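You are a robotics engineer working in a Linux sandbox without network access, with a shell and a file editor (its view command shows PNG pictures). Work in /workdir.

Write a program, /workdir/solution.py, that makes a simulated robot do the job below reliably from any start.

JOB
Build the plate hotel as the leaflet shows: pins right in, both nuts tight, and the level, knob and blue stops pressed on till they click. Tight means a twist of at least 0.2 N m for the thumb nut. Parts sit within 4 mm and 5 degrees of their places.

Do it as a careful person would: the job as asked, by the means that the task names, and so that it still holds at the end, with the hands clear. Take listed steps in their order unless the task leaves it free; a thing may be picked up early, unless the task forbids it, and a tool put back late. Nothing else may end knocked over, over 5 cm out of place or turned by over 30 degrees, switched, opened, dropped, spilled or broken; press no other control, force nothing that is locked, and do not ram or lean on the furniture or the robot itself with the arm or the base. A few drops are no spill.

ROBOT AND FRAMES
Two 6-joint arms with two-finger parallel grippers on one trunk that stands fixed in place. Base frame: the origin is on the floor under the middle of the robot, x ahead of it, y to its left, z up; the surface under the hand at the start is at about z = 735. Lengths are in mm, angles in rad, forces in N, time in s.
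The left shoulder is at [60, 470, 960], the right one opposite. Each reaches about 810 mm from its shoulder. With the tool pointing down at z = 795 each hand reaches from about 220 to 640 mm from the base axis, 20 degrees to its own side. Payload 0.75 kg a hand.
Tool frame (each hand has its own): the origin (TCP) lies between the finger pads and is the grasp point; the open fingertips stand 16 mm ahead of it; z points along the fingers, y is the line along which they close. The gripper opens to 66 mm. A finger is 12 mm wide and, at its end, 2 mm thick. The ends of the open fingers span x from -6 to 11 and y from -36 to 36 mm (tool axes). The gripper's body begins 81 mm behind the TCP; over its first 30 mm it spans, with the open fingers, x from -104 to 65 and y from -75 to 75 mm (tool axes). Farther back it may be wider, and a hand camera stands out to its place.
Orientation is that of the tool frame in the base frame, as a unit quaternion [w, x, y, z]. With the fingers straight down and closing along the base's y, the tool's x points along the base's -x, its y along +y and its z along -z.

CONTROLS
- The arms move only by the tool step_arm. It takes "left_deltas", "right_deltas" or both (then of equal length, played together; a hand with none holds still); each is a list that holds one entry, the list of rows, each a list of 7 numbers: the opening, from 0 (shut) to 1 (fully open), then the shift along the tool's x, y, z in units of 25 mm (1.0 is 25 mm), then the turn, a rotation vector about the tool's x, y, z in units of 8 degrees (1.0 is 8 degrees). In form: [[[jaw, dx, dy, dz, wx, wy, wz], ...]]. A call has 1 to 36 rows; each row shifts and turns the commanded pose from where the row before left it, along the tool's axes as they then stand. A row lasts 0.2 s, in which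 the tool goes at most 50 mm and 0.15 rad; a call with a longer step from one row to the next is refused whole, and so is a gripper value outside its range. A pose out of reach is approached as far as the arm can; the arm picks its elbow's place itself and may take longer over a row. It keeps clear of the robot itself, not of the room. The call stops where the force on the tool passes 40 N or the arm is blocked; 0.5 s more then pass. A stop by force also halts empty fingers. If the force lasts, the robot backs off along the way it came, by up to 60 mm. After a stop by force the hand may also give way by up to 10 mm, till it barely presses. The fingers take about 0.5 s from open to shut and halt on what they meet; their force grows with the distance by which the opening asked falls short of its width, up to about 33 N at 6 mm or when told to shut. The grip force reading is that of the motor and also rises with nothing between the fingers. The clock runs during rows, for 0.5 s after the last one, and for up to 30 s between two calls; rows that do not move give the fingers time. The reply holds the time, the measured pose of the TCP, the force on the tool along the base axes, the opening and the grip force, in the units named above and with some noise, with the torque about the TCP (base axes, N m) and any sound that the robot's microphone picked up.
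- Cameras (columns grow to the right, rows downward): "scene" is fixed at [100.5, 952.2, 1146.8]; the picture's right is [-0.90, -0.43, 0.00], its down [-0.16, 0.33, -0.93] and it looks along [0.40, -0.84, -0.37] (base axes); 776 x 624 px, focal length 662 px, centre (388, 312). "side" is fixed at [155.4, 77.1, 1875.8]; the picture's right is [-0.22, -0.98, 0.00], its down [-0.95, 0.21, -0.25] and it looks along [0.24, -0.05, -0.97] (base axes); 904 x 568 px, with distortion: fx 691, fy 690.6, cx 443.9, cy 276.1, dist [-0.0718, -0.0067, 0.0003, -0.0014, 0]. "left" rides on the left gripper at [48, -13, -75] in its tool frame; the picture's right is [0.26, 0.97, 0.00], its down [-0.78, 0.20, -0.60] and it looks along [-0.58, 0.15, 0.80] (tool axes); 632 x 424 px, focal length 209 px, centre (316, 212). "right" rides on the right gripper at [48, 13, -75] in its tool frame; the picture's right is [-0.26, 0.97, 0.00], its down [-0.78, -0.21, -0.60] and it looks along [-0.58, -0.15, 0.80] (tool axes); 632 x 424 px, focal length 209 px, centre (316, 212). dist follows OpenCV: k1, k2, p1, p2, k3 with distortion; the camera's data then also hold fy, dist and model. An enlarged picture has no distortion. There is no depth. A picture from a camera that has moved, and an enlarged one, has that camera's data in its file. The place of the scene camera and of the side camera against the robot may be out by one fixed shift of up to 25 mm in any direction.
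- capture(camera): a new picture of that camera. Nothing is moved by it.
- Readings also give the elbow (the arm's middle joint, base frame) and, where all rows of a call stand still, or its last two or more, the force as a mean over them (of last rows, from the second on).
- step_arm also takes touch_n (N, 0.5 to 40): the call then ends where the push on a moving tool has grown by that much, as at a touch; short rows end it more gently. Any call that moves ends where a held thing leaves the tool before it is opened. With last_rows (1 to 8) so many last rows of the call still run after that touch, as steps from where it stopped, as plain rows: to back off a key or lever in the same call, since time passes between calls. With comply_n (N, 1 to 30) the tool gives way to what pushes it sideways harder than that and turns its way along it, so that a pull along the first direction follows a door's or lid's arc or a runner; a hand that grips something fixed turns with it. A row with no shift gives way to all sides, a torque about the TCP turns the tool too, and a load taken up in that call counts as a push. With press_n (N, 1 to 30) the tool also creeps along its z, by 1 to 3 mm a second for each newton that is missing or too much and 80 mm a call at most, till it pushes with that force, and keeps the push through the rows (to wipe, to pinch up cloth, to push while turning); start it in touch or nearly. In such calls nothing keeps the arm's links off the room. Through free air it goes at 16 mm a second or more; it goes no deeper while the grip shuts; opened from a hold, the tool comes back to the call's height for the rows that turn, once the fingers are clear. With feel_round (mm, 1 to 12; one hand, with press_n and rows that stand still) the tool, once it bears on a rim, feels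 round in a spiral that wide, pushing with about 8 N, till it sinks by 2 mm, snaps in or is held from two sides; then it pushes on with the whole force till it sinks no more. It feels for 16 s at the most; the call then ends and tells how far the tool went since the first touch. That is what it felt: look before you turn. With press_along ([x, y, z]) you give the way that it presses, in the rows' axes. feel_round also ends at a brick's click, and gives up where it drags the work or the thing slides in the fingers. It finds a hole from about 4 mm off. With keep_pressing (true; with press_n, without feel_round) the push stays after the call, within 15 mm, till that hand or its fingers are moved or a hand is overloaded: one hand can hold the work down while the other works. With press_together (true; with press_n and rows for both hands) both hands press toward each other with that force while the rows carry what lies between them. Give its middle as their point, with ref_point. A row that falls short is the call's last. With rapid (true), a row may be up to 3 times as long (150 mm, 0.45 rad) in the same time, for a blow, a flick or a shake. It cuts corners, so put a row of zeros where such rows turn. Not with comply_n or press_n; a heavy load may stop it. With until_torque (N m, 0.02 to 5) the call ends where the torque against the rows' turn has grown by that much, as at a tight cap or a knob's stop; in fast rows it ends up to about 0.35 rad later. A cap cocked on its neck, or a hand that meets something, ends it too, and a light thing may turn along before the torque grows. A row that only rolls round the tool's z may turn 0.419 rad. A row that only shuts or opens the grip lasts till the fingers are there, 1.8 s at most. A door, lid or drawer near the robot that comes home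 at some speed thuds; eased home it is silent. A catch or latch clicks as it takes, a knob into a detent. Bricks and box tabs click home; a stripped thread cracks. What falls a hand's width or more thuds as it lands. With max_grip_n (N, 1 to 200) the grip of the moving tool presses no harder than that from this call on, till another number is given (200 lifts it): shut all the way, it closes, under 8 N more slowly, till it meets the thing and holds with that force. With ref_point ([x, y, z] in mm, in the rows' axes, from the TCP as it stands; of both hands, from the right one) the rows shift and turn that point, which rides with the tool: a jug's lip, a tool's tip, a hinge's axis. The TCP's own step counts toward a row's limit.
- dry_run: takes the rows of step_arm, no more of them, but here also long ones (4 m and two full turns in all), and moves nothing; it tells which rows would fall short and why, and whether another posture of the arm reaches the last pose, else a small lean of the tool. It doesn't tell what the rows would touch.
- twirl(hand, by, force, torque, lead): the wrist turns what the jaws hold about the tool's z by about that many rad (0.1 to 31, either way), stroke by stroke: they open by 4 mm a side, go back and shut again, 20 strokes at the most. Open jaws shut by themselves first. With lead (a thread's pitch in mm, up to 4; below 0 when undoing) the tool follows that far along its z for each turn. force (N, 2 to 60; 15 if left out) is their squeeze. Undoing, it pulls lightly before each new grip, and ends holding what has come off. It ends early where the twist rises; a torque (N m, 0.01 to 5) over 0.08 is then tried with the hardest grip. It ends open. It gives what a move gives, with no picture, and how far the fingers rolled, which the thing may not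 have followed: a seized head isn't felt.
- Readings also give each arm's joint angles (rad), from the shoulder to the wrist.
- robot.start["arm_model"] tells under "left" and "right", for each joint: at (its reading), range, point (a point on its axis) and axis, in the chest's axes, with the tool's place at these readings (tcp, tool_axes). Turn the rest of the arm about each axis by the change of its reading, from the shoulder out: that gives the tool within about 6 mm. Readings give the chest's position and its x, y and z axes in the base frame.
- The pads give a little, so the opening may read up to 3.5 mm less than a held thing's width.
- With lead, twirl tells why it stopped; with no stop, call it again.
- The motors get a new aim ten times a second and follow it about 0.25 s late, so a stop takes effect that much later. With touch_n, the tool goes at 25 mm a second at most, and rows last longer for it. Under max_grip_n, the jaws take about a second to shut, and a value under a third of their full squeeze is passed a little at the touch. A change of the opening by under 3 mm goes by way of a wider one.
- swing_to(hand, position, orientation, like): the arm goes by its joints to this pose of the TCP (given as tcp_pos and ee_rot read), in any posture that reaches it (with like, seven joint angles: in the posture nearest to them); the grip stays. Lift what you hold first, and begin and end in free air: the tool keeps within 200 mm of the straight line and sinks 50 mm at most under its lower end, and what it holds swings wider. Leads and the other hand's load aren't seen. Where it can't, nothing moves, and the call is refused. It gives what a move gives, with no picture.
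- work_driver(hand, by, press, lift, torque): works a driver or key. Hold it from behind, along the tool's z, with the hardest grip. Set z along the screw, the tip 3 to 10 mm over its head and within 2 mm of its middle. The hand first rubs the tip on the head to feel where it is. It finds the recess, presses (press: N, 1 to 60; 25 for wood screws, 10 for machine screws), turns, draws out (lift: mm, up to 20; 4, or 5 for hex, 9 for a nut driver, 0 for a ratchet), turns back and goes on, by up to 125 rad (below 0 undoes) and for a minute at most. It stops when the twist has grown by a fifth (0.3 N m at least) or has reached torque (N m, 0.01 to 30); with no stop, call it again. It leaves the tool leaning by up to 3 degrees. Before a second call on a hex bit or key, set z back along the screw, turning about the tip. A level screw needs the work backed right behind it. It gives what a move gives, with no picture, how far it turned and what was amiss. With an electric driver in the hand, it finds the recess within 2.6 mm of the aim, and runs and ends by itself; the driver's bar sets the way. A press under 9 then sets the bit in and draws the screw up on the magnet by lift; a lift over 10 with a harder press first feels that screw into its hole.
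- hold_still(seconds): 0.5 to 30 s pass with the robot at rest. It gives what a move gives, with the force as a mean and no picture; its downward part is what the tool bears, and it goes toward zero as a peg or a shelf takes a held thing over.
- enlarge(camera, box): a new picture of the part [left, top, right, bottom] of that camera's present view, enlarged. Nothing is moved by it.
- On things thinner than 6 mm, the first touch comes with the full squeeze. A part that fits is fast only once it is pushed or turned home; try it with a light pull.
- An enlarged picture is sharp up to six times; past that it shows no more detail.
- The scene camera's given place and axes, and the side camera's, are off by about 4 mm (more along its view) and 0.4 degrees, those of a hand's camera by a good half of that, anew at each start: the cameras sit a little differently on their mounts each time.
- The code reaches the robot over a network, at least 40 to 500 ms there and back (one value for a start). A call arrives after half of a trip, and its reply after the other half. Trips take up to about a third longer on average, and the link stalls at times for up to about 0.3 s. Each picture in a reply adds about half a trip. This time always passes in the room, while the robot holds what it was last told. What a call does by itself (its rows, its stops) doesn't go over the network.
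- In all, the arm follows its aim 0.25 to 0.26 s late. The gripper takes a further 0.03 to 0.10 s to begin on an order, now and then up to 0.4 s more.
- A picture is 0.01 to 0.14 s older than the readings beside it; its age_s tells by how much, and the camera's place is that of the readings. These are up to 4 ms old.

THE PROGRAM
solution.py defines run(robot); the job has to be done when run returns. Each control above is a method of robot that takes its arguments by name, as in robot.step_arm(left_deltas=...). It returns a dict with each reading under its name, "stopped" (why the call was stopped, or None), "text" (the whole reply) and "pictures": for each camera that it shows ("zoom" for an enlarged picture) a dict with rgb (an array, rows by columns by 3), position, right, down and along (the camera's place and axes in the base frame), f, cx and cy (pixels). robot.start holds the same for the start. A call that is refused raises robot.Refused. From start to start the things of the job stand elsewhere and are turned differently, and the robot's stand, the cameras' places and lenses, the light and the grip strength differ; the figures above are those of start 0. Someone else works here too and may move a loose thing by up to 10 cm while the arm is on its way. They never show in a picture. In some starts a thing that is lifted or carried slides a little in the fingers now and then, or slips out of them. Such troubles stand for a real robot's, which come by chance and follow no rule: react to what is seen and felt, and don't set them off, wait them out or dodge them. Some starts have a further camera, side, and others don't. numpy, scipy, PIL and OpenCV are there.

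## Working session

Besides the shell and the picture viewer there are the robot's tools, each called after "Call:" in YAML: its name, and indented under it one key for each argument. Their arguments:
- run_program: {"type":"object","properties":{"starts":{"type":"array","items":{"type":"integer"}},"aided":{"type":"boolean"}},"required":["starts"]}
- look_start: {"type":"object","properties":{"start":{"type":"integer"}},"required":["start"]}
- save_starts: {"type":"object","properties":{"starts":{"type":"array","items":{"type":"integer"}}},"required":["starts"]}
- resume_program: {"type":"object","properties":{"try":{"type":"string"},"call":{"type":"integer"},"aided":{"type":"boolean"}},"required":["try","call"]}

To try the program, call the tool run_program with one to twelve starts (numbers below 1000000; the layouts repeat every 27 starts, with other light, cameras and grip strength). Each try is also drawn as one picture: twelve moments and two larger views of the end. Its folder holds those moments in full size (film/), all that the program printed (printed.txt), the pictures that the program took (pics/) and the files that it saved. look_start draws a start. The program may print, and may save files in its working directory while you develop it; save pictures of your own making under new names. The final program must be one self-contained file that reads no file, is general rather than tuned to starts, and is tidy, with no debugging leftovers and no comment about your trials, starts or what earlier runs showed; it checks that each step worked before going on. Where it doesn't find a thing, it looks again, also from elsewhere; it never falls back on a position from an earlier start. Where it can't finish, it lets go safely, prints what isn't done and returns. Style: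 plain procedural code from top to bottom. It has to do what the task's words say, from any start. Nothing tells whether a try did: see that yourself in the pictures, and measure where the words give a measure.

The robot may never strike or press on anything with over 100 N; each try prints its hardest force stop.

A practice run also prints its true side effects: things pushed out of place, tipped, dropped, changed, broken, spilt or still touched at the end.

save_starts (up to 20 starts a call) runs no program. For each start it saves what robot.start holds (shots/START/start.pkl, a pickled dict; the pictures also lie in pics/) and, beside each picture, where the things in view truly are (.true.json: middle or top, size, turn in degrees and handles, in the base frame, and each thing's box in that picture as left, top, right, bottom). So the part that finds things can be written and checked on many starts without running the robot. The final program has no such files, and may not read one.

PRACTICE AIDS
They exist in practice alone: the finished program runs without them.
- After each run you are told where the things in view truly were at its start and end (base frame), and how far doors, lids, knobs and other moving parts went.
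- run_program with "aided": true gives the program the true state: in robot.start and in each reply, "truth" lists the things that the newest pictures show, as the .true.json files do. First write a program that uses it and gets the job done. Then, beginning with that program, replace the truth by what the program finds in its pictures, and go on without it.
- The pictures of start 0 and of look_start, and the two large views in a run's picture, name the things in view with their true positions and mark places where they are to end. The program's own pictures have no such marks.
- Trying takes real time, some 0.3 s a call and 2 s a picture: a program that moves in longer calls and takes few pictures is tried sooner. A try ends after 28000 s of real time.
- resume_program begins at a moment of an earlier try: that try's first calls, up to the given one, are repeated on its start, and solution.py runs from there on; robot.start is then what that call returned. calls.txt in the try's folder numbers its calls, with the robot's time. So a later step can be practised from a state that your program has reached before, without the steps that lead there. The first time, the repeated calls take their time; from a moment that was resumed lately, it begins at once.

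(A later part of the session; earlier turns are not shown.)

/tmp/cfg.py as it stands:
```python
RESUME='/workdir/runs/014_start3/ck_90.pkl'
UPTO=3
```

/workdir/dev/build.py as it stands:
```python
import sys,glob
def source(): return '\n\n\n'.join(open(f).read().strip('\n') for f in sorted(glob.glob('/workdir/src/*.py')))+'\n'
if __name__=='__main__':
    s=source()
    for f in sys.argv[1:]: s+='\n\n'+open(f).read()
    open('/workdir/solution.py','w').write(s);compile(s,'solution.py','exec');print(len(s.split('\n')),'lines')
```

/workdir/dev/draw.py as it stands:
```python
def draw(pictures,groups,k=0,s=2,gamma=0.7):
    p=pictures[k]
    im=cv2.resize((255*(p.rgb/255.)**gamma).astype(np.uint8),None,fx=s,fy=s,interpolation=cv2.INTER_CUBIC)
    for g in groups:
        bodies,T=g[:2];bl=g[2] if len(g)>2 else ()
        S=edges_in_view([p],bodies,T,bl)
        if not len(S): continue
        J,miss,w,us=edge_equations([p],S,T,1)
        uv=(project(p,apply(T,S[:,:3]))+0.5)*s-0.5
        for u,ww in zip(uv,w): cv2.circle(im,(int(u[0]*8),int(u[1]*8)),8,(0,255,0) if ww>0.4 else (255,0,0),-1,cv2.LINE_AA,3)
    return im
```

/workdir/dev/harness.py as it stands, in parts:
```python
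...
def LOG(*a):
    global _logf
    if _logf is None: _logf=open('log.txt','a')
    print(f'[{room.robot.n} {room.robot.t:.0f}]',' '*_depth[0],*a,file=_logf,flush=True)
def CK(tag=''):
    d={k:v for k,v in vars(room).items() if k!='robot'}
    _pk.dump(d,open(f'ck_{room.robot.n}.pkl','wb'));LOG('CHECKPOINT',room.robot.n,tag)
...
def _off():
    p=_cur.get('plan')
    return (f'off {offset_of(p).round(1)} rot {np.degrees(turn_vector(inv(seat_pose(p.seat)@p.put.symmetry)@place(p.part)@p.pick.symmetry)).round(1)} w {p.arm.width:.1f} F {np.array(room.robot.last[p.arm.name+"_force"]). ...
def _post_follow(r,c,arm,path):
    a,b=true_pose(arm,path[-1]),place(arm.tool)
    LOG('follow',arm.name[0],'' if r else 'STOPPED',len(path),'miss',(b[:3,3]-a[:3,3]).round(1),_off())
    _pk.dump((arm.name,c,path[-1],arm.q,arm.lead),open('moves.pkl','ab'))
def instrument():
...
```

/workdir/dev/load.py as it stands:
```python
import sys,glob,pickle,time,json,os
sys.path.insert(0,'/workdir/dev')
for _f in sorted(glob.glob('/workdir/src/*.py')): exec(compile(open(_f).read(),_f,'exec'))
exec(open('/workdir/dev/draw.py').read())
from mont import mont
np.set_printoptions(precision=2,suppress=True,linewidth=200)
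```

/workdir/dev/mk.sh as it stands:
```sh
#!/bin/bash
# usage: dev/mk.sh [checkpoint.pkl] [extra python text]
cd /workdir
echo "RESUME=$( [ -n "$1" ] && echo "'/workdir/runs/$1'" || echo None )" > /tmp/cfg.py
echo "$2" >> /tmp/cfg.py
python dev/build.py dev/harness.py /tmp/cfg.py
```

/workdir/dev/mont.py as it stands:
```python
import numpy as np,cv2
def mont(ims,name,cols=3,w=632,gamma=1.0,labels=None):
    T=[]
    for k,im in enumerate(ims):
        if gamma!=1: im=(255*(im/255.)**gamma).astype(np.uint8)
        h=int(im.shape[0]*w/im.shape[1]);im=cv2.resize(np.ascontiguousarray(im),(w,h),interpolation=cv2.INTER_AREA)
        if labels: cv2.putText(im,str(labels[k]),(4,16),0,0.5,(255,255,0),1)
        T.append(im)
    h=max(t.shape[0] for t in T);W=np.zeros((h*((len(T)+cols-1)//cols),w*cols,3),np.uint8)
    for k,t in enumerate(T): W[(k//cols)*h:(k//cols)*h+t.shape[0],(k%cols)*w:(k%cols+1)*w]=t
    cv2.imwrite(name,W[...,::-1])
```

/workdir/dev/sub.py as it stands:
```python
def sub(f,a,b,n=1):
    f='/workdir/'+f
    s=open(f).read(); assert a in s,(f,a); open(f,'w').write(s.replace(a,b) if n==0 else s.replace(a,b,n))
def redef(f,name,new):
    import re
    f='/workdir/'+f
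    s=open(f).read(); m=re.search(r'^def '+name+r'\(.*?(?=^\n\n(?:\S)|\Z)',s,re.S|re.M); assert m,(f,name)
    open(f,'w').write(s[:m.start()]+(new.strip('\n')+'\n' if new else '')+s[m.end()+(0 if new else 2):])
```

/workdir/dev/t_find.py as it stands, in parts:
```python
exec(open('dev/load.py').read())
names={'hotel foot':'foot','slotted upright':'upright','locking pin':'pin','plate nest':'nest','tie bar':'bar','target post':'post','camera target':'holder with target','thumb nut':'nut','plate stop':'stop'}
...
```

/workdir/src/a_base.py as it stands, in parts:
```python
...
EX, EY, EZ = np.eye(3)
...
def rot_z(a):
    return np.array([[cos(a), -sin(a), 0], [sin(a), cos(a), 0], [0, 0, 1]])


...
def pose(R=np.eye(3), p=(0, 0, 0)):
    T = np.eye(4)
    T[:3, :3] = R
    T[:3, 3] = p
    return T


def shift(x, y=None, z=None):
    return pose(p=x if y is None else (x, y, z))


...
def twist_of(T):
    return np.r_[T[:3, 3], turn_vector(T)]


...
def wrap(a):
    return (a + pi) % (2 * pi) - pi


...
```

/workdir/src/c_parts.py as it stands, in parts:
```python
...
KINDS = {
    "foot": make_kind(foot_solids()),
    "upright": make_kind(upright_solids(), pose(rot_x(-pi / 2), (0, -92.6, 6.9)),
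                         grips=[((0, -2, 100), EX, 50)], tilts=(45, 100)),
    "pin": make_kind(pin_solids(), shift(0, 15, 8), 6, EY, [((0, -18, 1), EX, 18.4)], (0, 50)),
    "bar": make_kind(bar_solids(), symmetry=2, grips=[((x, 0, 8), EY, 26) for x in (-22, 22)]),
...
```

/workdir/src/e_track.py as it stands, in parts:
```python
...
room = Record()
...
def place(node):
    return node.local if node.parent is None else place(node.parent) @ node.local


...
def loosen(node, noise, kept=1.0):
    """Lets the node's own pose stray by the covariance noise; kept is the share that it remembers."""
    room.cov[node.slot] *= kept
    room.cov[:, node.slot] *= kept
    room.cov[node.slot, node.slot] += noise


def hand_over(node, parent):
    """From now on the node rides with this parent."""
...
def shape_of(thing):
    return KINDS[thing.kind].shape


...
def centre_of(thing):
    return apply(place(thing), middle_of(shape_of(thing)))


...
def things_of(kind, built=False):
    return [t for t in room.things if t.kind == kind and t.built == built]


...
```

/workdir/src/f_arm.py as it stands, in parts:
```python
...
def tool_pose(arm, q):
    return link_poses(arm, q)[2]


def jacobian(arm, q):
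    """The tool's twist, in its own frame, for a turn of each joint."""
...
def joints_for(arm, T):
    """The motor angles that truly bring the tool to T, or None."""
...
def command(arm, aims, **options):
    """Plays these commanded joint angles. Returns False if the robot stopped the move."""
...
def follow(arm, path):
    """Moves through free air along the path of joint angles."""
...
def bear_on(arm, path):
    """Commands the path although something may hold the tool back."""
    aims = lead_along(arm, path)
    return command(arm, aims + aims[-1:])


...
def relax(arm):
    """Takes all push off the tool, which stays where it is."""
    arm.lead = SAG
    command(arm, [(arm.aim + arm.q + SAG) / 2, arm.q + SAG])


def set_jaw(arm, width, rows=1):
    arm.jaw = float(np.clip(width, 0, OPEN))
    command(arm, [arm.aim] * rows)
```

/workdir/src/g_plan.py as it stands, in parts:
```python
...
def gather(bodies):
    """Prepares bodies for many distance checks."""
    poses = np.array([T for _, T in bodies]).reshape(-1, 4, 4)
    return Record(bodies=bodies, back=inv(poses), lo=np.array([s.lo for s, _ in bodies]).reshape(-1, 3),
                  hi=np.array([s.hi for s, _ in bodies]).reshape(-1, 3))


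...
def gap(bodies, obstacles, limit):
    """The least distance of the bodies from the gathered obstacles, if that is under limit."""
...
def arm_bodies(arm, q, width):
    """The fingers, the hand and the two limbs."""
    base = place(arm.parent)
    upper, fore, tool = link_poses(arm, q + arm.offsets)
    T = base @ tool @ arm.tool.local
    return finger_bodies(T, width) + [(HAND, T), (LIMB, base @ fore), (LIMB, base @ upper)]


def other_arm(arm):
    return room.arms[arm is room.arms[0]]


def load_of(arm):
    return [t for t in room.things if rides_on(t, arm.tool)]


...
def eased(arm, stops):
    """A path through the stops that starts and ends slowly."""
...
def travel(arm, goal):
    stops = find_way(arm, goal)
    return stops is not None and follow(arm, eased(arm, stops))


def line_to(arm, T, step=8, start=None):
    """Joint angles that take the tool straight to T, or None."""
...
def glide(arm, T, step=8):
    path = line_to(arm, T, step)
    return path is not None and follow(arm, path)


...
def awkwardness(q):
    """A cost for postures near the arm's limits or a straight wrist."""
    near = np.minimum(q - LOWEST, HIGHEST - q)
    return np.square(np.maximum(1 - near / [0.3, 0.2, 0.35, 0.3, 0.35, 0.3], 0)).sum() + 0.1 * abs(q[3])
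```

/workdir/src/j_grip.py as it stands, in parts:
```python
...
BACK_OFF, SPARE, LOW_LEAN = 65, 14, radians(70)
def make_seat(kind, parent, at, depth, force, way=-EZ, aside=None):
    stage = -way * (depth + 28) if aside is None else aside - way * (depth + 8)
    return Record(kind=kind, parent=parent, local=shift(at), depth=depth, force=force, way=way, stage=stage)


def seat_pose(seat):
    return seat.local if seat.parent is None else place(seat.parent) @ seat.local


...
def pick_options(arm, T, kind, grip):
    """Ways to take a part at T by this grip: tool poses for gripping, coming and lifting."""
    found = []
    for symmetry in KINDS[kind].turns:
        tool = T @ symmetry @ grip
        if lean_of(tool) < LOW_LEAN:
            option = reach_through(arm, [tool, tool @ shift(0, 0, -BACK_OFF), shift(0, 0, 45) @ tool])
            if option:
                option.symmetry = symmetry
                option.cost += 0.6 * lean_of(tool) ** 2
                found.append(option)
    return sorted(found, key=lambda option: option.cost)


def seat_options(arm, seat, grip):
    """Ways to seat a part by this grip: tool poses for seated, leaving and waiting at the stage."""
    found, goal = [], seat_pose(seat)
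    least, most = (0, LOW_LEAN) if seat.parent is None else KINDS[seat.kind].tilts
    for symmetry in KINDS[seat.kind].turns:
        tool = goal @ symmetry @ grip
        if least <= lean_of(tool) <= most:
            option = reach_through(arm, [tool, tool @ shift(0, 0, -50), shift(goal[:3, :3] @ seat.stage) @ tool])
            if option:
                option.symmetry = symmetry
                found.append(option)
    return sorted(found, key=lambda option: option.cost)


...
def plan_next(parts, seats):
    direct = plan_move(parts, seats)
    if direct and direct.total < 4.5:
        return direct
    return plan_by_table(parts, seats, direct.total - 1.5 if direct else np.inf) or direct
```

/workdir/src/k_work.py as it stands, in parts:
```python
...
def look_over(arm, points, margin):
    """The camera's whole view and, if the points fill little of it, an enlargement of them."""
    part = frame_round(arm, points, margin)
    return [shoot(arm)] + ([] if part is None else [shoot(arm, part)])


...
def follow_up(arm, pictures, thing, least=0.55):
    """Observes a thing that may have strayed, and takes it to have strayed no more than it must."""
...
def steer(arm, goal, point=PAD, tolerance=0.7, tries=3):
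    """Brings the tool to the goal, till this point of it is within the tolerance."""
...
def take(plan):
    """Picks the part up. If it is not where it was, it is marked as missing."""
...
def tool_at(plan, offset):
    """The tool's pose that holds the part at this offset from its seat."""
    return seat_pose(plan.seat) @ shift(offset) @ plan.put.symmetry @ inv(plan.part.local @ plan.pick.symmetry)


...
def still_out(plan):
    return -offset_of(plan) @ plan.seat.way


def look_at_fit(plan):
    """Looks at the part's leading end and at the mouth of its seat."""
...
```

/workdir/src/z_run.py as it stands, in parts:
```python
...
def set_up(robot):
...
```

```bash
cd /workdir; cat > src/l_nut.py <<'EOF'
# ---------------------------------------------------------------- screwing a nut down
# The hand cannot reach the studs from straight above. It leans, and swings round the stud in strokes.

def stroke_for(arm, nut, grip, obstacles):
    """The longest run of clockwise turns of this grip about the nut's axis that the arm can swing through."""
    best, run, last = [], [], None
    for angle in -np.arange(80) * radians(7.5):
        q = joints_for(arm, nut @ pose(rot_z(angle)) @ grip)
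        if q is not None:
            bodies = arm_bodies(arm, q, 26 + SPARE)
            if awkwardness(q) > 1.1 or gap(bodies[2:4], obstacles, 12) < 12 or gap(bodies[:2], obstacles, 1) < 1:
                q = None
        if q is None or (run and np.abs(q - last).max() > 0.33):
            run = []
        if q is not None:
            run, last = run + [angle], q
        best = max(best, run[:30], key=len)
    return best


def swing(arm, nut, grip, angles):
    """The joint angles for these turns of the grip about the nut's axis."""
    path = [joints_for(arm, nut @ pose(rot_z(angle)) @ grip) for angle in angles]
    return [q for q in path if q is not None]
EOF
python - <<'EOF'
exec(open('/workdir/dev/sub.py').read())
sub('src/j_grip.py','''    for symmetry in KINDS[seat.kind].turns:
        tool = goal @ symmetry @ grip
''','''    turns, handicap = KINDS[seat.kind].turns, 0
    if seat.kind == "nut" and seat.parent:
        stroke = stroke_for(arm, goal, grip, gather([(shape_of(t), place(t)) for t in room.things]))
        turns, handicap = [pose(rot_z(a)) for a in stroke[1:-6][:2]], 12 / max(len(stroke), 1)
    for symmetry in turns:
        tool = goal @ symmetry @ grip
''')
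sub('src/j_grip.py','''                option.symmetry = symmetry
                found.append(option)
    return sorted(found, key=lambda option: option.cost)


def crowding''','''                option.symmetry, option.cost = symmetry, option.cost + handicap
                found.append(option)
    return sorted(found, key=lambda option: option.cost)


def crowding''')
sub('dev/harness.py',"""F {np.array(room.robot.last[p.arm.name+"_force"]).round()}'""","""F {np.array(room.robot.last[p.arm.name+"_force"]).round()} Mz {room.robot.last[p.arm.name+"_moment"][2]}'""")
sub('dev/harness.py',"""(arm.name,c,path[-1],arm.q,arm.lead)""","""(arm.name,c,path,arm.q,arm.lead,room.robot.last[arm.name+'_force'],room.robot.last[arm.name+'_moment'],room.robot.t,[t.kind for t in load_of(arm)])""")
EOF
cat > /tmp/x.py <<'EOF'
def tq(arm):
    r=room.robot.last;R=tool_pose(arm,arm.q)[:3,:3]
    return (jacobian(arm,arm.q).T@np.r_[R.T@r[arm.name+'_force'],R.T@np.array(r[arm.name+'_moment'])*1e3]/1e3).round(2)
def EXPERIMENT():
    seats=[make_seat("nut", u, (0, 0, 195.2), 13, 5) for u in things_of('upright',True)]
    plan=plan_next(things_of('nut'),seats);arm,seat,nut=plan.arm,plan.seat,plan.part
    take(plan);travel(arm,joints_for(arm, tool_at(plan, seat.stage)));look_at_fit(plan)
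    glide(arm,tool_at(plan,EZ*21));look_at_fit(plan)
    steer(arm,tool_at(plan,EZ*16),nut.local[:3,3],0.8,2);CK('hover')
    bear_on(arm,line_to(arm,tool_at(plan,EZ*7),2.5));look_at_fit(plan)
    grip=inv(nut.local@plan.pick.symmetry)
    obs=gather([(shape_of(t),place(t)) for t in room.things if t is not nut])
    T=seat_pose(seat)@shift(0,0,still_out(plan))@plan.put.symmetry
    angles=[wrap(a) for a in stroke_for(arm,T,grip,obs)];LOG(np.degrees(angles))
    bear_on(arm,swing(arm,shift(0,0,-3)@T,grip,[a for a in angles if a<0]));LOG(tq(arm))
    look_at_fit(plan);relax(arm)
    hand_over(nut,seat.parent);nut.built=True
    for k in range(4):
        set_jaw(arm,38)
        T=seat_pose(seat)@shift(0,0,nut.local[2,3]-195.2)@plan.put.symmetry
        follow(arm,swing(arm,T,plan.grip,angles[::-1]))
        pics=look_over(arm,[centre_of(nut)],35)
        loosen(nut,np.diag([0,0,.5,0,0,0]))
        for t in (seat.parent,things_of('bar',True)[0],nut): follow_up(arm,pics,t)
        LOG('NUT',nut.local[:3,3]-(0,0,195.2))
        T=seat_pose(seat)@shift(0,0,nut.local[2,3]-195.2)@plan.put.symmetry
        steer(arm,T@pose(rot_z(angles[0]))@plan.grip)
        set_jaw(arm,0)
        bear_on(arm,swing(arm,shift(0,0,-1)@T,plan.grip,angles));LOG(tq(arm),twist_of(inv(T@pose(rot_z(angles[-1]))@plan.grip)@place(arm.tool)))
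    room.x=(plan,angles)
EOF
dev/mk.sh 015_start3/ck_226.pkl "$(cat /tmp/x.py)"
cat > dev/lg.sh <<'EOF'
#!/bin/bash
cut -c1-210 /workdir/runs/$1*/log.txt | grep -v "follow . *[0-9]* miss \[[^]]*\] *$" | grep -v -e LOOK_FOR -e set_jaw -e "study missing"
EOF
chmod +x dev/lg.sh
```

```text
1815 lines
```

Call:
resume_program:
  try: "015_start3"
  call: 226

```text
start 3: the program ran to its end; ended at 409 s after 58 calls; force stops 0; side effects: none; picture: runs/016_start3/film.png
truly, at the start (base frame, mm): hotel foot middle [455.0, -30.0, 762.0], turned -90.0 degrees; slotted upright middle [485.0, 281.0, 747.0], turned 6.0 degrees; locking pin middle [278.0, 101.0, 743.0], turned -68.0 degrees; plate nest middle [334.0, 262.0, 755.0], turned -82.0 degrees; plate nest middle [365.0, 478.0, 755.0], turned 88.0 degrees; slotted upright middle [478.0, -333.0, 747.0], turned 178.0 degrees; locking pin middle [270.0, -159.0, 743.0], turned -100.0 degrees; plate nest middle [324.0, -268.0, 755.0], turned -100.0 degrees; plate nest middle [344.0, -476.0, 755.0], turned -36.0 degrees; tie bar middle [272.0, -45.0, 746.0], turned -109.0 degrees; target post middle [743.0, -216.0, 764.0], turned -5.0 degrees; camera target middle [568.0, -467.0, 771.0], turned -13.0 degrees; thumb nut middle [621.0, 176.0, 744.0], turned -64.0 degrees; plate stop middle [574.0, 201.0, 744.0], turned -4.0 degrees; plate stop middle [565.0, 267.0, 744.0], turned -21.0 degrees; thumb nut middle [590.0, -247.0, 744.0], turned 53.0 degrees
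truly, at the end (base frame, mm): hotel foot middle [455.0, -30.0, 762.0], turned -90.0 degrees; slotted upright middle [525.0, 30.0, 853.0], turned -90.0 degrees; locking pin middle [515.0, 30.0, 768.0], turned -89.0 degrees; plate nest middle [334.0, 262.0, 755.0], turned -82.0 degrees; plate nest middle [365.0, 478.0, 755.0], turned 88.0 degrees; slotted upright middle [525.0, -90.0, 853.0], turned -90.0 degrees; locking pin middle [514.0, -90.0, 768.0], turned -89.0 degrees; plate nest middle [324.0, -268.0, 755.0], turned -100.0 degrees; plate nest middle [344.0, -476.0, 755.0], turned -36.0 degrees; tie bar middle [529.0, -31.0, 945.0], turned 90.0 degrees; target post middle [743.0, -216.0, 764.0], turned -5.0 degrees; camera target middle [568.0, -467.0, 771.0], turned -13.0 degrees; thumb nut middle [621.0, 176.0, 744.0], turned -64.0 degrees; plate stop middle [574.0, 201.0, 744.0], turned -4.0 degrees; plate stop middle [565.0, 267.0, 744.0], turned -21.0 degrees; thumb nut middle [902.0, -15.0, 747.0], turned 43.0 degrees
calls 284 t 409 built 6
```

```bash
cd /workdir; dev/lg.sh 016; ls runs/016*/ov
```

```text
[226 0]  CHECKPOINT 226 nut
[226 0]  PLAN nut@[ 597. -255.] right -> [541. -96. 945.] | pick lean 37 az 75 cam low c 0.3+0.0 | put lean 37 az 89 cam low c 0.7+0.5 | total 2.3 0.7s
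[229 331]   see nut True moved [-0.6 -0.6  0.4] 8.9 n 76 0.79/52/2 0.82/55/2 0.76/51/1
[235 337]   see nut True moved [0.  0.5 0.8] 0.2 n 61 0.79/43/2 0.80/44/1 0.79/44/0
[235 337]  TAKE True
[236 341]   follow r  13 miss [ 0.4 -0.2  8. ] off [ 0.   0.7 49.5] rot [ 0.5 -0.   0.1] w 24.5 F [-5. -2. -1.] Mz -0.02
[238 341]  see nut True moved [ 0.   0.1 -0. ] 0.1 n 60 0.92/50/1 0.93/51/0 0.92/51/0
[238 341]  see upright True moved [-0.6  0.1 -0.2] 0.1 n 23 0.83/14/1 0.83/15/0 0.77/12/1
[239 343]   follow r  4 miss [-0.2 -0.4 -8.4] off [ 0.5 -0.4 12.6] rot [-0.6 -0.2 -0.3] w 24.5 F [3. 2. 1.] Mz 0.03
[241 343]  see nut True moved [ 0.  0. -0.] 0.1 n 60 0.87/48/0 0.88/48/0 0.88/48/0
[241 343]  see upright True moved [ 0.1 -0.4 -0.7] 0.3 n 70 0.79/66/0 0.80/72/1 0.78/69/1
[242 344]   follow r  1 miss [0.  0.5 0.8] off [-0.5  0.  16.7] rot [0.2 0.1 0.4] w 24.5 F [8. 4. 1.] Mz 0.08
[243 346]   follow r  1 miss [ 0.5 -0.5  0.9] off [ 0.6  0.5 16.9] rot [-0.1 -0.1 -0.2] w 24.5 F [ 7.  4. -1.] Mz 0.03
[243 346]  CHECKPOINT 243 hover
[244 347]  bear_on True w 24.5 off [-0.1  2.1 14.1] rot [ 0.4  0.5 -0.2] w 24.5 F [3. 1. 7.] Mz 0.04
[246 347]  see nut True moved [ 0.  0. -0.] 0.1 n 60 0.87/47/0 0.87/47/0 0.87/47/0
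[246 347]  see upright True moved [ 0.2  0.3 -0.4] 0.2 n 63 0.81/66/3 0.80/63/1 0.84/68/1
[246 347]  [  15.     7.5    0.    -7.5  -15.   -22.5  -30.   -37.5  -45.   -52.5  -60.   -67.5  -75.   -82.5  -90.   -97.5 -105.  -112.5 -120. ]
[247 352]  bear_on True w 24.5 off [-1.6  0.2 16.3] rot [  -0.2    0.8 -120.1] w 24.5 F [-5. -7. -2.] Mz 0.1
[247 352]  [-1.12  0.97  1.56  0.15  1.58 -0.01]
[249 352]  see nut True moved [-0.   0.  -0.1] 0.1 n 60 0.87/47/1 0.85/47/0 0.83/46/0
[249 352]  see upright True moved [-0.1 -0.7  0. ] 0.2 n 108 0.91/99/1 0.90/98/0 0.91/100/0
[250 353]  relax None w 24.5 off [-3.9  0.8 23.4] rot [  -0.8    1.3 -120. ] w 24.5 F [2. 2. 1.] Mz -0.07
[254 358]  see upright False moved [ 0. -0.  0.] 0.0 n 50 0.50/32/0 0.52/34/0 0.49/31/2
[254 358]  see bar True moved [-0.2 -0.4 -1. ] 0.2 n 98 0.87/77/2 0.98/77/1 0.98/76/0
[254 358]  see nut False moved [0. 0. 0.] 0.0 n 78 0.19/11/1 0.19/12/1 0.25/15/8
[254 358]  NUT [-3.87  0.82 23.42]
[259 368]  bear_on True w 0.1 
[259 368]  [-1.43  0.5   1.33 -0.03  1.74 -0.01] [-5.79  0.43 -8.46 -0.02 -0.    0.01]
[263 373]  see upright True moved [-1.8  0.6 -2. ] 1.1 n 33 0.79/29/1 0.76/30/3 0.70/32/3
[263 373]  see bar True moved [ 0.6 -0.3 -0.4] 0.1 n 112 0.85/91/1 0.85/91/1 0.85/91/0
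[263 373]  see nut False moved [ 0. -0. -0.] 0.0 n 77 0.10/6/1 0.09/5/3 0.23/13/6
[263 373]  NUT [-3.86  0.82 23.44]
[266 380]  bear_on True w 0.0 
[266 380]  [-1.25  0.41  1.45  0.11  1.53  0.02] [ 2.05  0.2   2.19 -0.08  0.   -0.11]
[270 386]  see upright True moved [ 1.2 -0.2  2.2] 1.1 n 57 0.49/38/0 0.75/48/6 0.67/41/2
[270 386]  see bar True moved [-1.1 -0.2 -0.8] 0.2 n 47 0.83/77/4 0.81/77/3 0.81/77/1
[270 386]  see nut False moved [0. 0. 0.] 0.0 n 80 0.30/20/6 0.30/19/5 0.37/24/7
[270 386]  NUT [-3.86  0.82 23.43]
[275 394]      reply step_arm None ['heard: thud']
[275 394]  bear_on True w 0.0 
[275 394]  [-0.76  0.52  1.5   0.18  1.51 -0.02] [ 1.74 -0.94  1.02 -0.09  0.01 -0.1 ]
[279 400]  see upright True moved [ 0.1 -1.  -0.2] 0.5 n 43 0.79/41/0 0.70/43/0 0.79/44/1
[279 400]  see bar True moved [-0.6  0.3 -0.3] 0.1 n 92 0.87/73/1 0.87/73/1 0.86/73/0
[279 400]  see nut False moved [-0. -0. -0.] 0.0 n 81 0.01/3/2 0.17/12/17 0.26/17/8
[279 400]  NUT [-3.86  0.82 23.43]
[284 409]  bear_on True w 0.0 
[284 409]  [-0.83  0.72  1.62  0.16  1.6   0.01] [-2.54  1.37 -6.02 -0.09  0.   -0.1 ]
[284 409]  CHECKPOINT 284 end
0229.jpg
0235.jpg
0238.jpg
0241.jpg
0246.jpg
0249.jpg
0254.jpg
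0263.jpg
0270.jpg
0279.jpg
```

```bash
cd /workdir; cat > /tmp/x.py <<'EOF'
def run(robot):
    set_up(robot);D=[];rs=np.random.RandomState(1)
    def go(arm,aims,tag):
        a0=arm.aim.copy();q0=arm.q.copy();out={}
        f=room.robot
        class B:
            def step_arm(s,**k): out['r']=f.step_arm(**k);return out['r']
        room.robot=B();command(arm,aims);room.robot=f;r=out['r']
        D.append(dict(arm=arm.name,tag=tag,a0=a0,a1=arm.aim.copy(),q0=q0,q1=arm.q.copy(),F=r[arm.name+'_force'],M=r[arm.name+'_moment'],t=r['clock'],text=r['text'],n=len(aims)))
    for arm in room.arms[::-1]:
        o=other_arm(arm);go(o,eased(o,[o.aim,np.array([-0.25,-0.6,1.9,0,1.3,o.q[5]])]),'park')
        for Q in ([0.6,0.85,0.7,0.5,1.4,-1.2],[0.7,0.5,1.4,0.1,0.8,0.2],[0.3,0.2,2.0,0,0.9,0.],[0.9,0.55,1.45,-0.9,0.9,1.0]):
            p=eased(arm,[arm.aim,np.array(Q)]);go(arm,p+p[-1:],'far')
            for k in range(12):
                d=rs.choice([-1,1],6)*rs.uniform(0,1,6)*np.array([12,35,25,20,20,20])/1e3-0.3*(arm.aim-Q)
                n=rs.choice([1,2,3]);h=rs.choice([0,1,2,3])
                go(arm,[arm.aim+d*(i+1)/n for i in range(n)]+[arm.aim+d]*h,f'near{n}{h}')
                if k%4==3: go(arm,[arm.aim]*4,'rest')
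    _pk.dump(D,open('lag.pkl','wb'))
EOF
dev/mk.sh "" "$(cat /tmp/x.py)"
```

```text
1804 lines
```

Call:
run_program:
  starts: [3,4,5]

```text
start 3: the program ran to its end; ended at 192 s after 130 calls; force stops 0; side effects: none; picture: runs/017_start3/film.png
truly, at the start (base frame, mm): hotel foot middle [455.0, -30.0, 762.0], turned -90.0 degrees; slotted upright middle [485.0, 281.0, 747.0], turned 6.0 degrees; locking pin middle [278.0, 101.0, 743.0], turned -68.0 degrees; plate nest middle [334.0, 262.0, 755.0], turned -82.0 degrees; plate nest middle [365.0, 478.0, 755.0], turned 88.0 degrees; slotted upright middle [478.0, -333.0, 747.0], turned 178.0 degrees; locking pin middle [270.0, -159.0, 743.0], turned -100.0 degrees; plate nest middle [324.0, -268.0, 755.0], turned -100.0 degrees; plate nest middle [344.0, -476.0, 755.0], turned -36.0 degrees; tie bar middle [272.0, -45.0, 746.0], turned -109.0 degrees; target post middle [743.0, -216.0, 764.0], turned -5.0 degrees; camera target middle [568.0, -467.0, 771.0], turned -13.0 degrees; thumb nut middle [621.0, 176.0, 744.0], turned -64.0 degrees; plate stop middle [574.0, 201.0, 744.0], turned -4.0 degrees; plate stop middle [565.0, 267.0, 744.0], turned -21.0 degrees; thumb nut middle [590.0, -247.0, 744.0], turned 53.0 degrees
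truly, at the end (base frame, mm): hotel foot middle [455.0, -30.0, 762.0], turned -90.0 degrees; slotted upright middle [485.0, 281.0, 747.0], turned 6.0 degrees; locking pin middle [278.0, 101.0, 743.0], turned -68.0 degrees; plate nest middle [334.0, 262.0, 755.0], turned -82.0 degrees; plate nest middle [365.0, 478.0, 755.0], turned 88.0 degrees; slotted upright middle [478.0, -333.0, 747.0], turned 178.0 degrees; locking pin middle [270.0, -159.0, 743.0], turned -100.0 degrees; plate nest middle [324.0, -268.0, 755.0], turned -100.0 degrees; plate nest middle [344.0, -476.0, 755.0], turned -36.0 degrees; tie bar middle [272.0, -45.0, 746.0], turned -109.0 degrees; target post middle [743.0, -216.0, 764.0], turned -5.0 degrees; camera target middle [568.0, -467.0, 771.0], turned -13.0 degrees; thumb nut middle [621.0, 176.0, 744.0], turned -64.0 degrees; plate stop middle [574.0, 201.0, 744.0], turned -4.0 degrees; plate stop middle [565.0, 267.0, 744.0], turned -21.0 degrees; thumb nut middle [590.0, -247.0, 744.0], turned 53.0 degrees

start 4: the program ran to its end; ended at 229 s after 130 calls; force stops 0; side effects: none; picture: runs/017_start4/film.png
truly, at the start (base frame, mm): hotel foot middle [455.0, -30.0, 762.0], turned -90.0 degrees; slotted upright middle [481.0, 298.0, 747.0], turned -10.0 degrees; locking pin middle [305.0, 153.0, 743.0], turned -110.0 degrees; plate nest middle [324.0, 245.0, 755.0], turned -97.0 degrees; plate nest middle [325.0, 445.0, 755.0], turned -62.0 degrees; slotted upright middle [485.0, -339.0, 747.0], turned 180.0 degrees; locking pin middle [292.0, -170.0, 743.0], turned -80.0 degrees; plate nest middle [338.0, -276.0, 755.0], turned -99.0 degrees; plate nest middle [343.0, -453.0, 755.0], turned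 77.0 degrees; tie bar middle [270.0, -44.0, 746.0], turned -71.0 degrees; target post middle [649.0, -155.0, 764.0], turned 139.0 degrees; camera target middle [669.0, -485.0, 771.0], turned -30.0 degrees; thumb nut middle [605.0, 167.0, 744.0], turned -45.0 degrees; plate stop middle [550.0, 256.0, 744.0], turned -95.0 degrees; plate stop middle [560.0, 206.0, 744.0], turned 173.0 degrees; thumb nut middle [680.0, -249.0, 744.0], turned 10.0 degrees
truly, at the end (base frame, mm): hotel foot middle [455.0, -30.0, 762.0], turned -90.0 degrees; slotted upright middle [481.0, 298.0, 747.0], turned -10.0 degrees; locking pin middle [305.0, 153.0, 743.0], turned -110.0 degrees; plate nest middle [324.0, 245.0, 755.0], turned -97.0 degrees; plate nest middle [325.0, 445.0, 755.0], turned -62.0 degrees; slotted upright middle [485.0, -339.0, 747.0], turned 180.0 degrees; locking pin middle [292.0, -170.0, 743.0], turned -80.0 degrees; plate nest middle [338.0, -276.0, 755.0], turned -99.0 degrees; plate nest middle [343.0, -453.0, 755.0], turned 77.0 degrees; tie bar middle [270.0, -44.0, 746.0], turned -71.0 degrees; target post middle [649.0, -155.0, 764.0], turned 139.0 degrees; camera target middle [669.0, -485.0, 771.0], turned -30.0 degrees; thumb nut middle [605.0, 167.0, 744.0], turned -45.0 degrees; plate stop middle [550.0, 256.0, 744.0], turned -95.0 degrees; plate stop middle [560.0, 206.0, 744.0], turned 173.0 degrees; thumb nut middle [680.0, -249.0, 744.0], turned 10.0 degrees

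start 5: the program ran to its end; ended at 218 s after 130 calls; force stops 0; side effects: none; picture: runs/017_start5/film.png
truly, at the start (base frame, mm): hotel foot middle [455.0, -30.0, 762.0], turned -90.0 degrees; slotted upright middle [496.0, 264.0, 747.0], turned 4.0 degrees; locking pin middle [296.0, 148.0, 743.0], turned -91.0 degrees; plate nest middle [322.0, 246.0, 755.0], turned 75.0 degrees; plate nest middle [320.0, 443.0, 755.0], turned 5.0 degrees; slotted upright middle [492.0, -323.0, 747.0], turned -180.0 degrees; locking pin middle [303.0, -189.0, 743.0], turned -81.0 degrees; plate nest middle [334.0, -305.0, 755.0], turned -114.0 degrees; plate nest middle [332.0, -505.0, 755.0], turned -77.0 degrees; tie bar middle [268.0, -45.0, 746.0], turned -97.0 degrees; target post middle [485.0, -537.0, 764.0], turned -66.0 degrees; camera target middle [572.0, -422.0, 771.0], turned -4.0 degrees; thumb nut middle [617.0, 118.0, 744.0], turned -43.0 degrees; plate stop middle [570.0, 168.0, 744.0], turned -2.0 degrees; plate stop middle [586.0, 302.0, 744.0], turned -94.0 degrees; thumb nut middle [550.0, -269.0, 744.0], turned -145.0 degrees
truly, at the end (base frame, mm): hotel foot middle [455.0, -30.0, 762.0], turned -90.0 degrees; slotted upright middle [496.0, 264.0, 747.0], turned 4.0 degrees; locking pin middle [296.0, 148.0, 743.0], turned -91.0 degrees; plate nest middle [322.0, 246.0, 755.0], turned 75.0 degrees; plate nest middle [320.0, 443.0, 755.0], turned 5.0 degrees; slotted upright middle [492.0, -323.0, 747.0], turned -180.0 degrees; locking pin middle [303.0, -189.0, 743.0], turned -81.0 degrees; plate nest middle [334.0, -305.0, 755.0], turned -114.0 degrees; plate nest middle [332.0, -505.0, 755.0], turned -77.0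 degrees; tie bar middle [268.0, -45.0, 746.0], turned -97.0 degrees; target post middle [485.0, -537.0, 764.0], turned -66.0 degrees; camera target middle [572.0, -422.0, 771.0], turned -4.0 degrees; thumb nut middle [617.0, 118.0, 744.0], turned -43.0 degrees; plate stop middle [570.0, 168.0, 744.0], turned -2.0 degrees; plate stop middle [586.0, 302.0, 744.0], turned -94.0 degrees; thumb nut middle [550.0, -269.0, 744.0], turned -145.0 degrees
```

```bash
cd /workdir; cat > dev/lag.py <<'EOF'
exec(open('dev/load.py').read())
import matplotlib; matplotlib.use('Agg'); import matplotlib.pyplot as plt
fig,ax=plt.subplots(3,6,figsize=(18,9))
for row,s in enumerate((3,4,5)):
    D=pickle.load(open(f'runs/017_start{s}/lag.pkl','rb'))
    for d in D:
        arm=Record(side=-1 if d['arm']=='left' else 1);R=tool_pose(arm,d['q1'])[:3,:3]
        d['tau']=jacobian(arm,d['q1']).T@np.r_[R.T@d['F'],R.T@np.array(d['M'])*1e3]/1e3
    for j in range(6):
        for name,mk in(('right','o'),('left','x')):
            E=[d for d in D if d['arm']==name and d['tag']!='park']
            g=np.cumsum([d['tag']=='far' for d in E])
            ax[row,j].scatter([(d['a1']-d['q1'])[j]*1e3 for d in E],[d['tau'][j] for d in E],c=g,marker=mk,s=14,cmap='brg')
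        ax[row,j].grid()
plt.tight_layout();plt.savefig('v/a.png',dpi=75)
print([d['text'] for d in D if d['tag']=='rest'][0])
EOF
python dev/lag.py
```

```text
Traceback (most recent call last):
  File "/workdir/dev/lag.py", line 2, in <module>
    import matplotlib; matplotlib.use('Agg'); import matplotlib.pyplot as plt
    ^^^^^^^^^^^^^^^^^
ModuleNotFoundError: No module named 'matplotlib'
```

View /workdir/v/a.png

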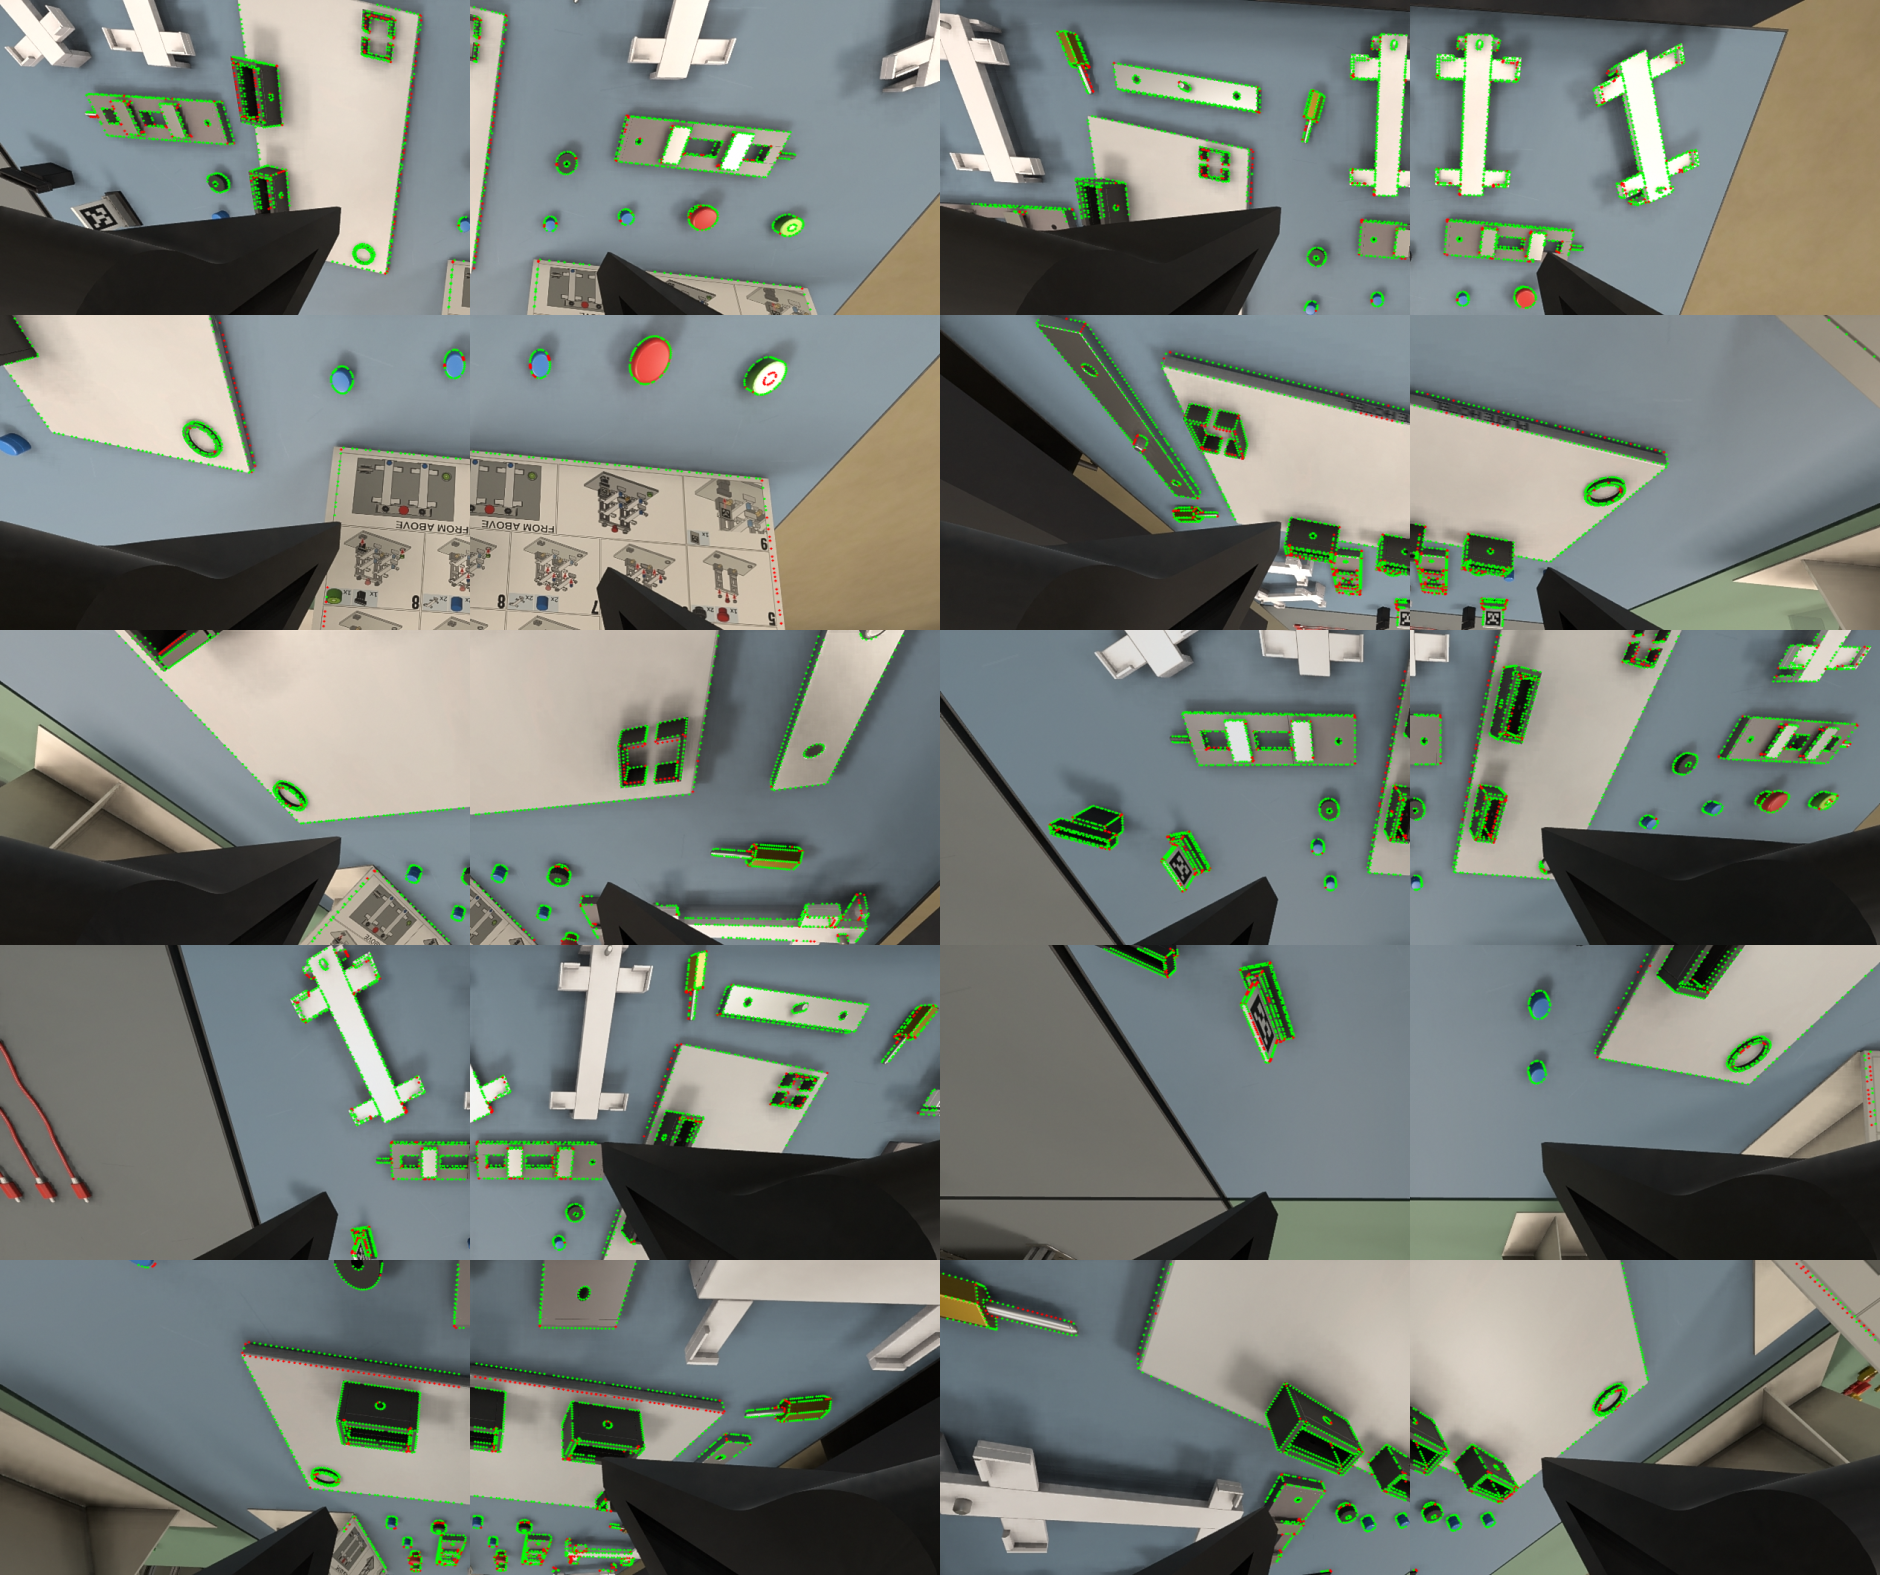

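```bash
cd /workdir; cat > dev/plot.py <<'EOF'
import numpy as np,cv2
COL=[(200,0,0),(0,150,0),(0,0,220),(200,120,0),(160,0,160),(0,150,150),(90,90,90),(0,0,0)]
def panel(series,w=250,h=220,title='',line=False):
    im=np.full((h,w,3),255,np.uint8);X=np.concatenate([s[0] for s in series]);Y=np.concatenate([s[1] for s in series])
    x0,x1,y0,y1=X.min(),X.max()+1e-9,Y.min(),Y.max()+1e-9
    f=lambda x,y:(int(8+(x-x0)/(x1-x0)*(w-16)),int(h-16-(y-y0)/(y1-y0)*(h-32)))
    cv2.line(im,f(x0,0),f(x1,0),(200,200,200));cv2.line(im,f(0,y0),f(0,y1),(200,200,200))
    for k,s in enumerate(series):
        P=[f(x,y) for x,y in zip(s[0],s[1])]
        for p in P: cv2.circle(im,p,2,COL[k%8],-1)
        if line: cv2.polylines(im,[np.array(P)],False,COL[k%8],1)
    cv2.putText(im,f'{title} y {y0:.3g}..{y1:.3g}',(2,10),0,0.38,(0,0,0));cv2.putText(im,f'x {x0:.3g}..{x1:.3g}',(2,h-3),0,0.38,(0,0,0));cv2.rectangle(im,(0,0),(w-1,h-1),(0,0,0))
    return im
def grid(P,cols,name='/workdir/v/a.png'):
    P=P+[P[0]*0]*(-len(P)%cols)
    cv2.imwrite(name,np.vstack([np.hstack(P[k:k+cols]) for k in range(0,len(P),cols)])[...,::-1])
EOF
cat > dev/lag.py <<'EOF'
exec(open('dev/load.py').read())
from plot import *
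def loadlag(s):
    D=pickle.load(open(f'runs/017_start{s}/lag.pkl','rb'));g=-1
    for d in D:
        arm=Record(side=-1 if d['arm']=='left' else 1);R=tool_pose(arm,d['q1'])[:3,:3]
        d['tau']=jacobian(arm,d['q1']).T@np.r_[R.T@d['F'],R.T@np.array(d['M'])*1e3]/1e3
        g+=d['tag']=='far';d['g']=g
    return [d for d in D if d['tag']!='park']
if __name__=='__main__':
    P=[]
    for s in (3,4,5):
        D=loadlag(s)
        for j in range(6):
            P.append(panel([([(d['a1']-d['q1'])[j]*1e3 for d in D if d['g']==g],[d['tau'][j] for d in D if d['g']==g]) for g in range(8)],title=f's{s} j{j}'))
    grid(P,6)
    print([d['text'] for d in D if d['tag']=='rest'][0])
EOF
python dev/lag.py
```

```text
clock: 15.3
left_tcp_pos: [323.5, 537.2, 1144.7]
left_ee_rot: [0.243, -0.538, 0.802, -0.086]
left_force: [1.4, 1.1, 0.7]
left_mean force: [1.88, 0.87, 1.14]
left_moment: [-0.03, 0.02, 0.0]
left_grip_width: 66.2
left_finger_force: 0.1
left_joint angles: [-0.251, -0.592, 0.0, 1.908, 0.002, 1.306, 0.929]
left_elbow: [-52.7, 440.5, 1241.7]
right_tcp_pos: [498.5, -62.1, 902.5]
right_ee_rot: [-0.11, 0.743, -0.625, -0.213]
right_force: [-2.5, -1.0, 0.2]
right_mean force: [-2.18, -1.24, 0.48]
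right_moment: [0.02, -0.07, -0.02]
right_grip_width: 66.1
right_finger_force: 0.0
right_joint angles: [0.597, 0.915, 0.0, 0.714, 0.478, 1.429, -1.196]
right_elbow: [285.7, -316.4, 1097.4]
right joints allow a turn about the tool's z of: [4.189, -1.745]
chest position: [-0.0, 0.1, 959.8]
chest axes: [[1.0, 0.0, 0.0], [0.0, 1.0, 0.0], [0.0, 0.0, 1.0]]
```

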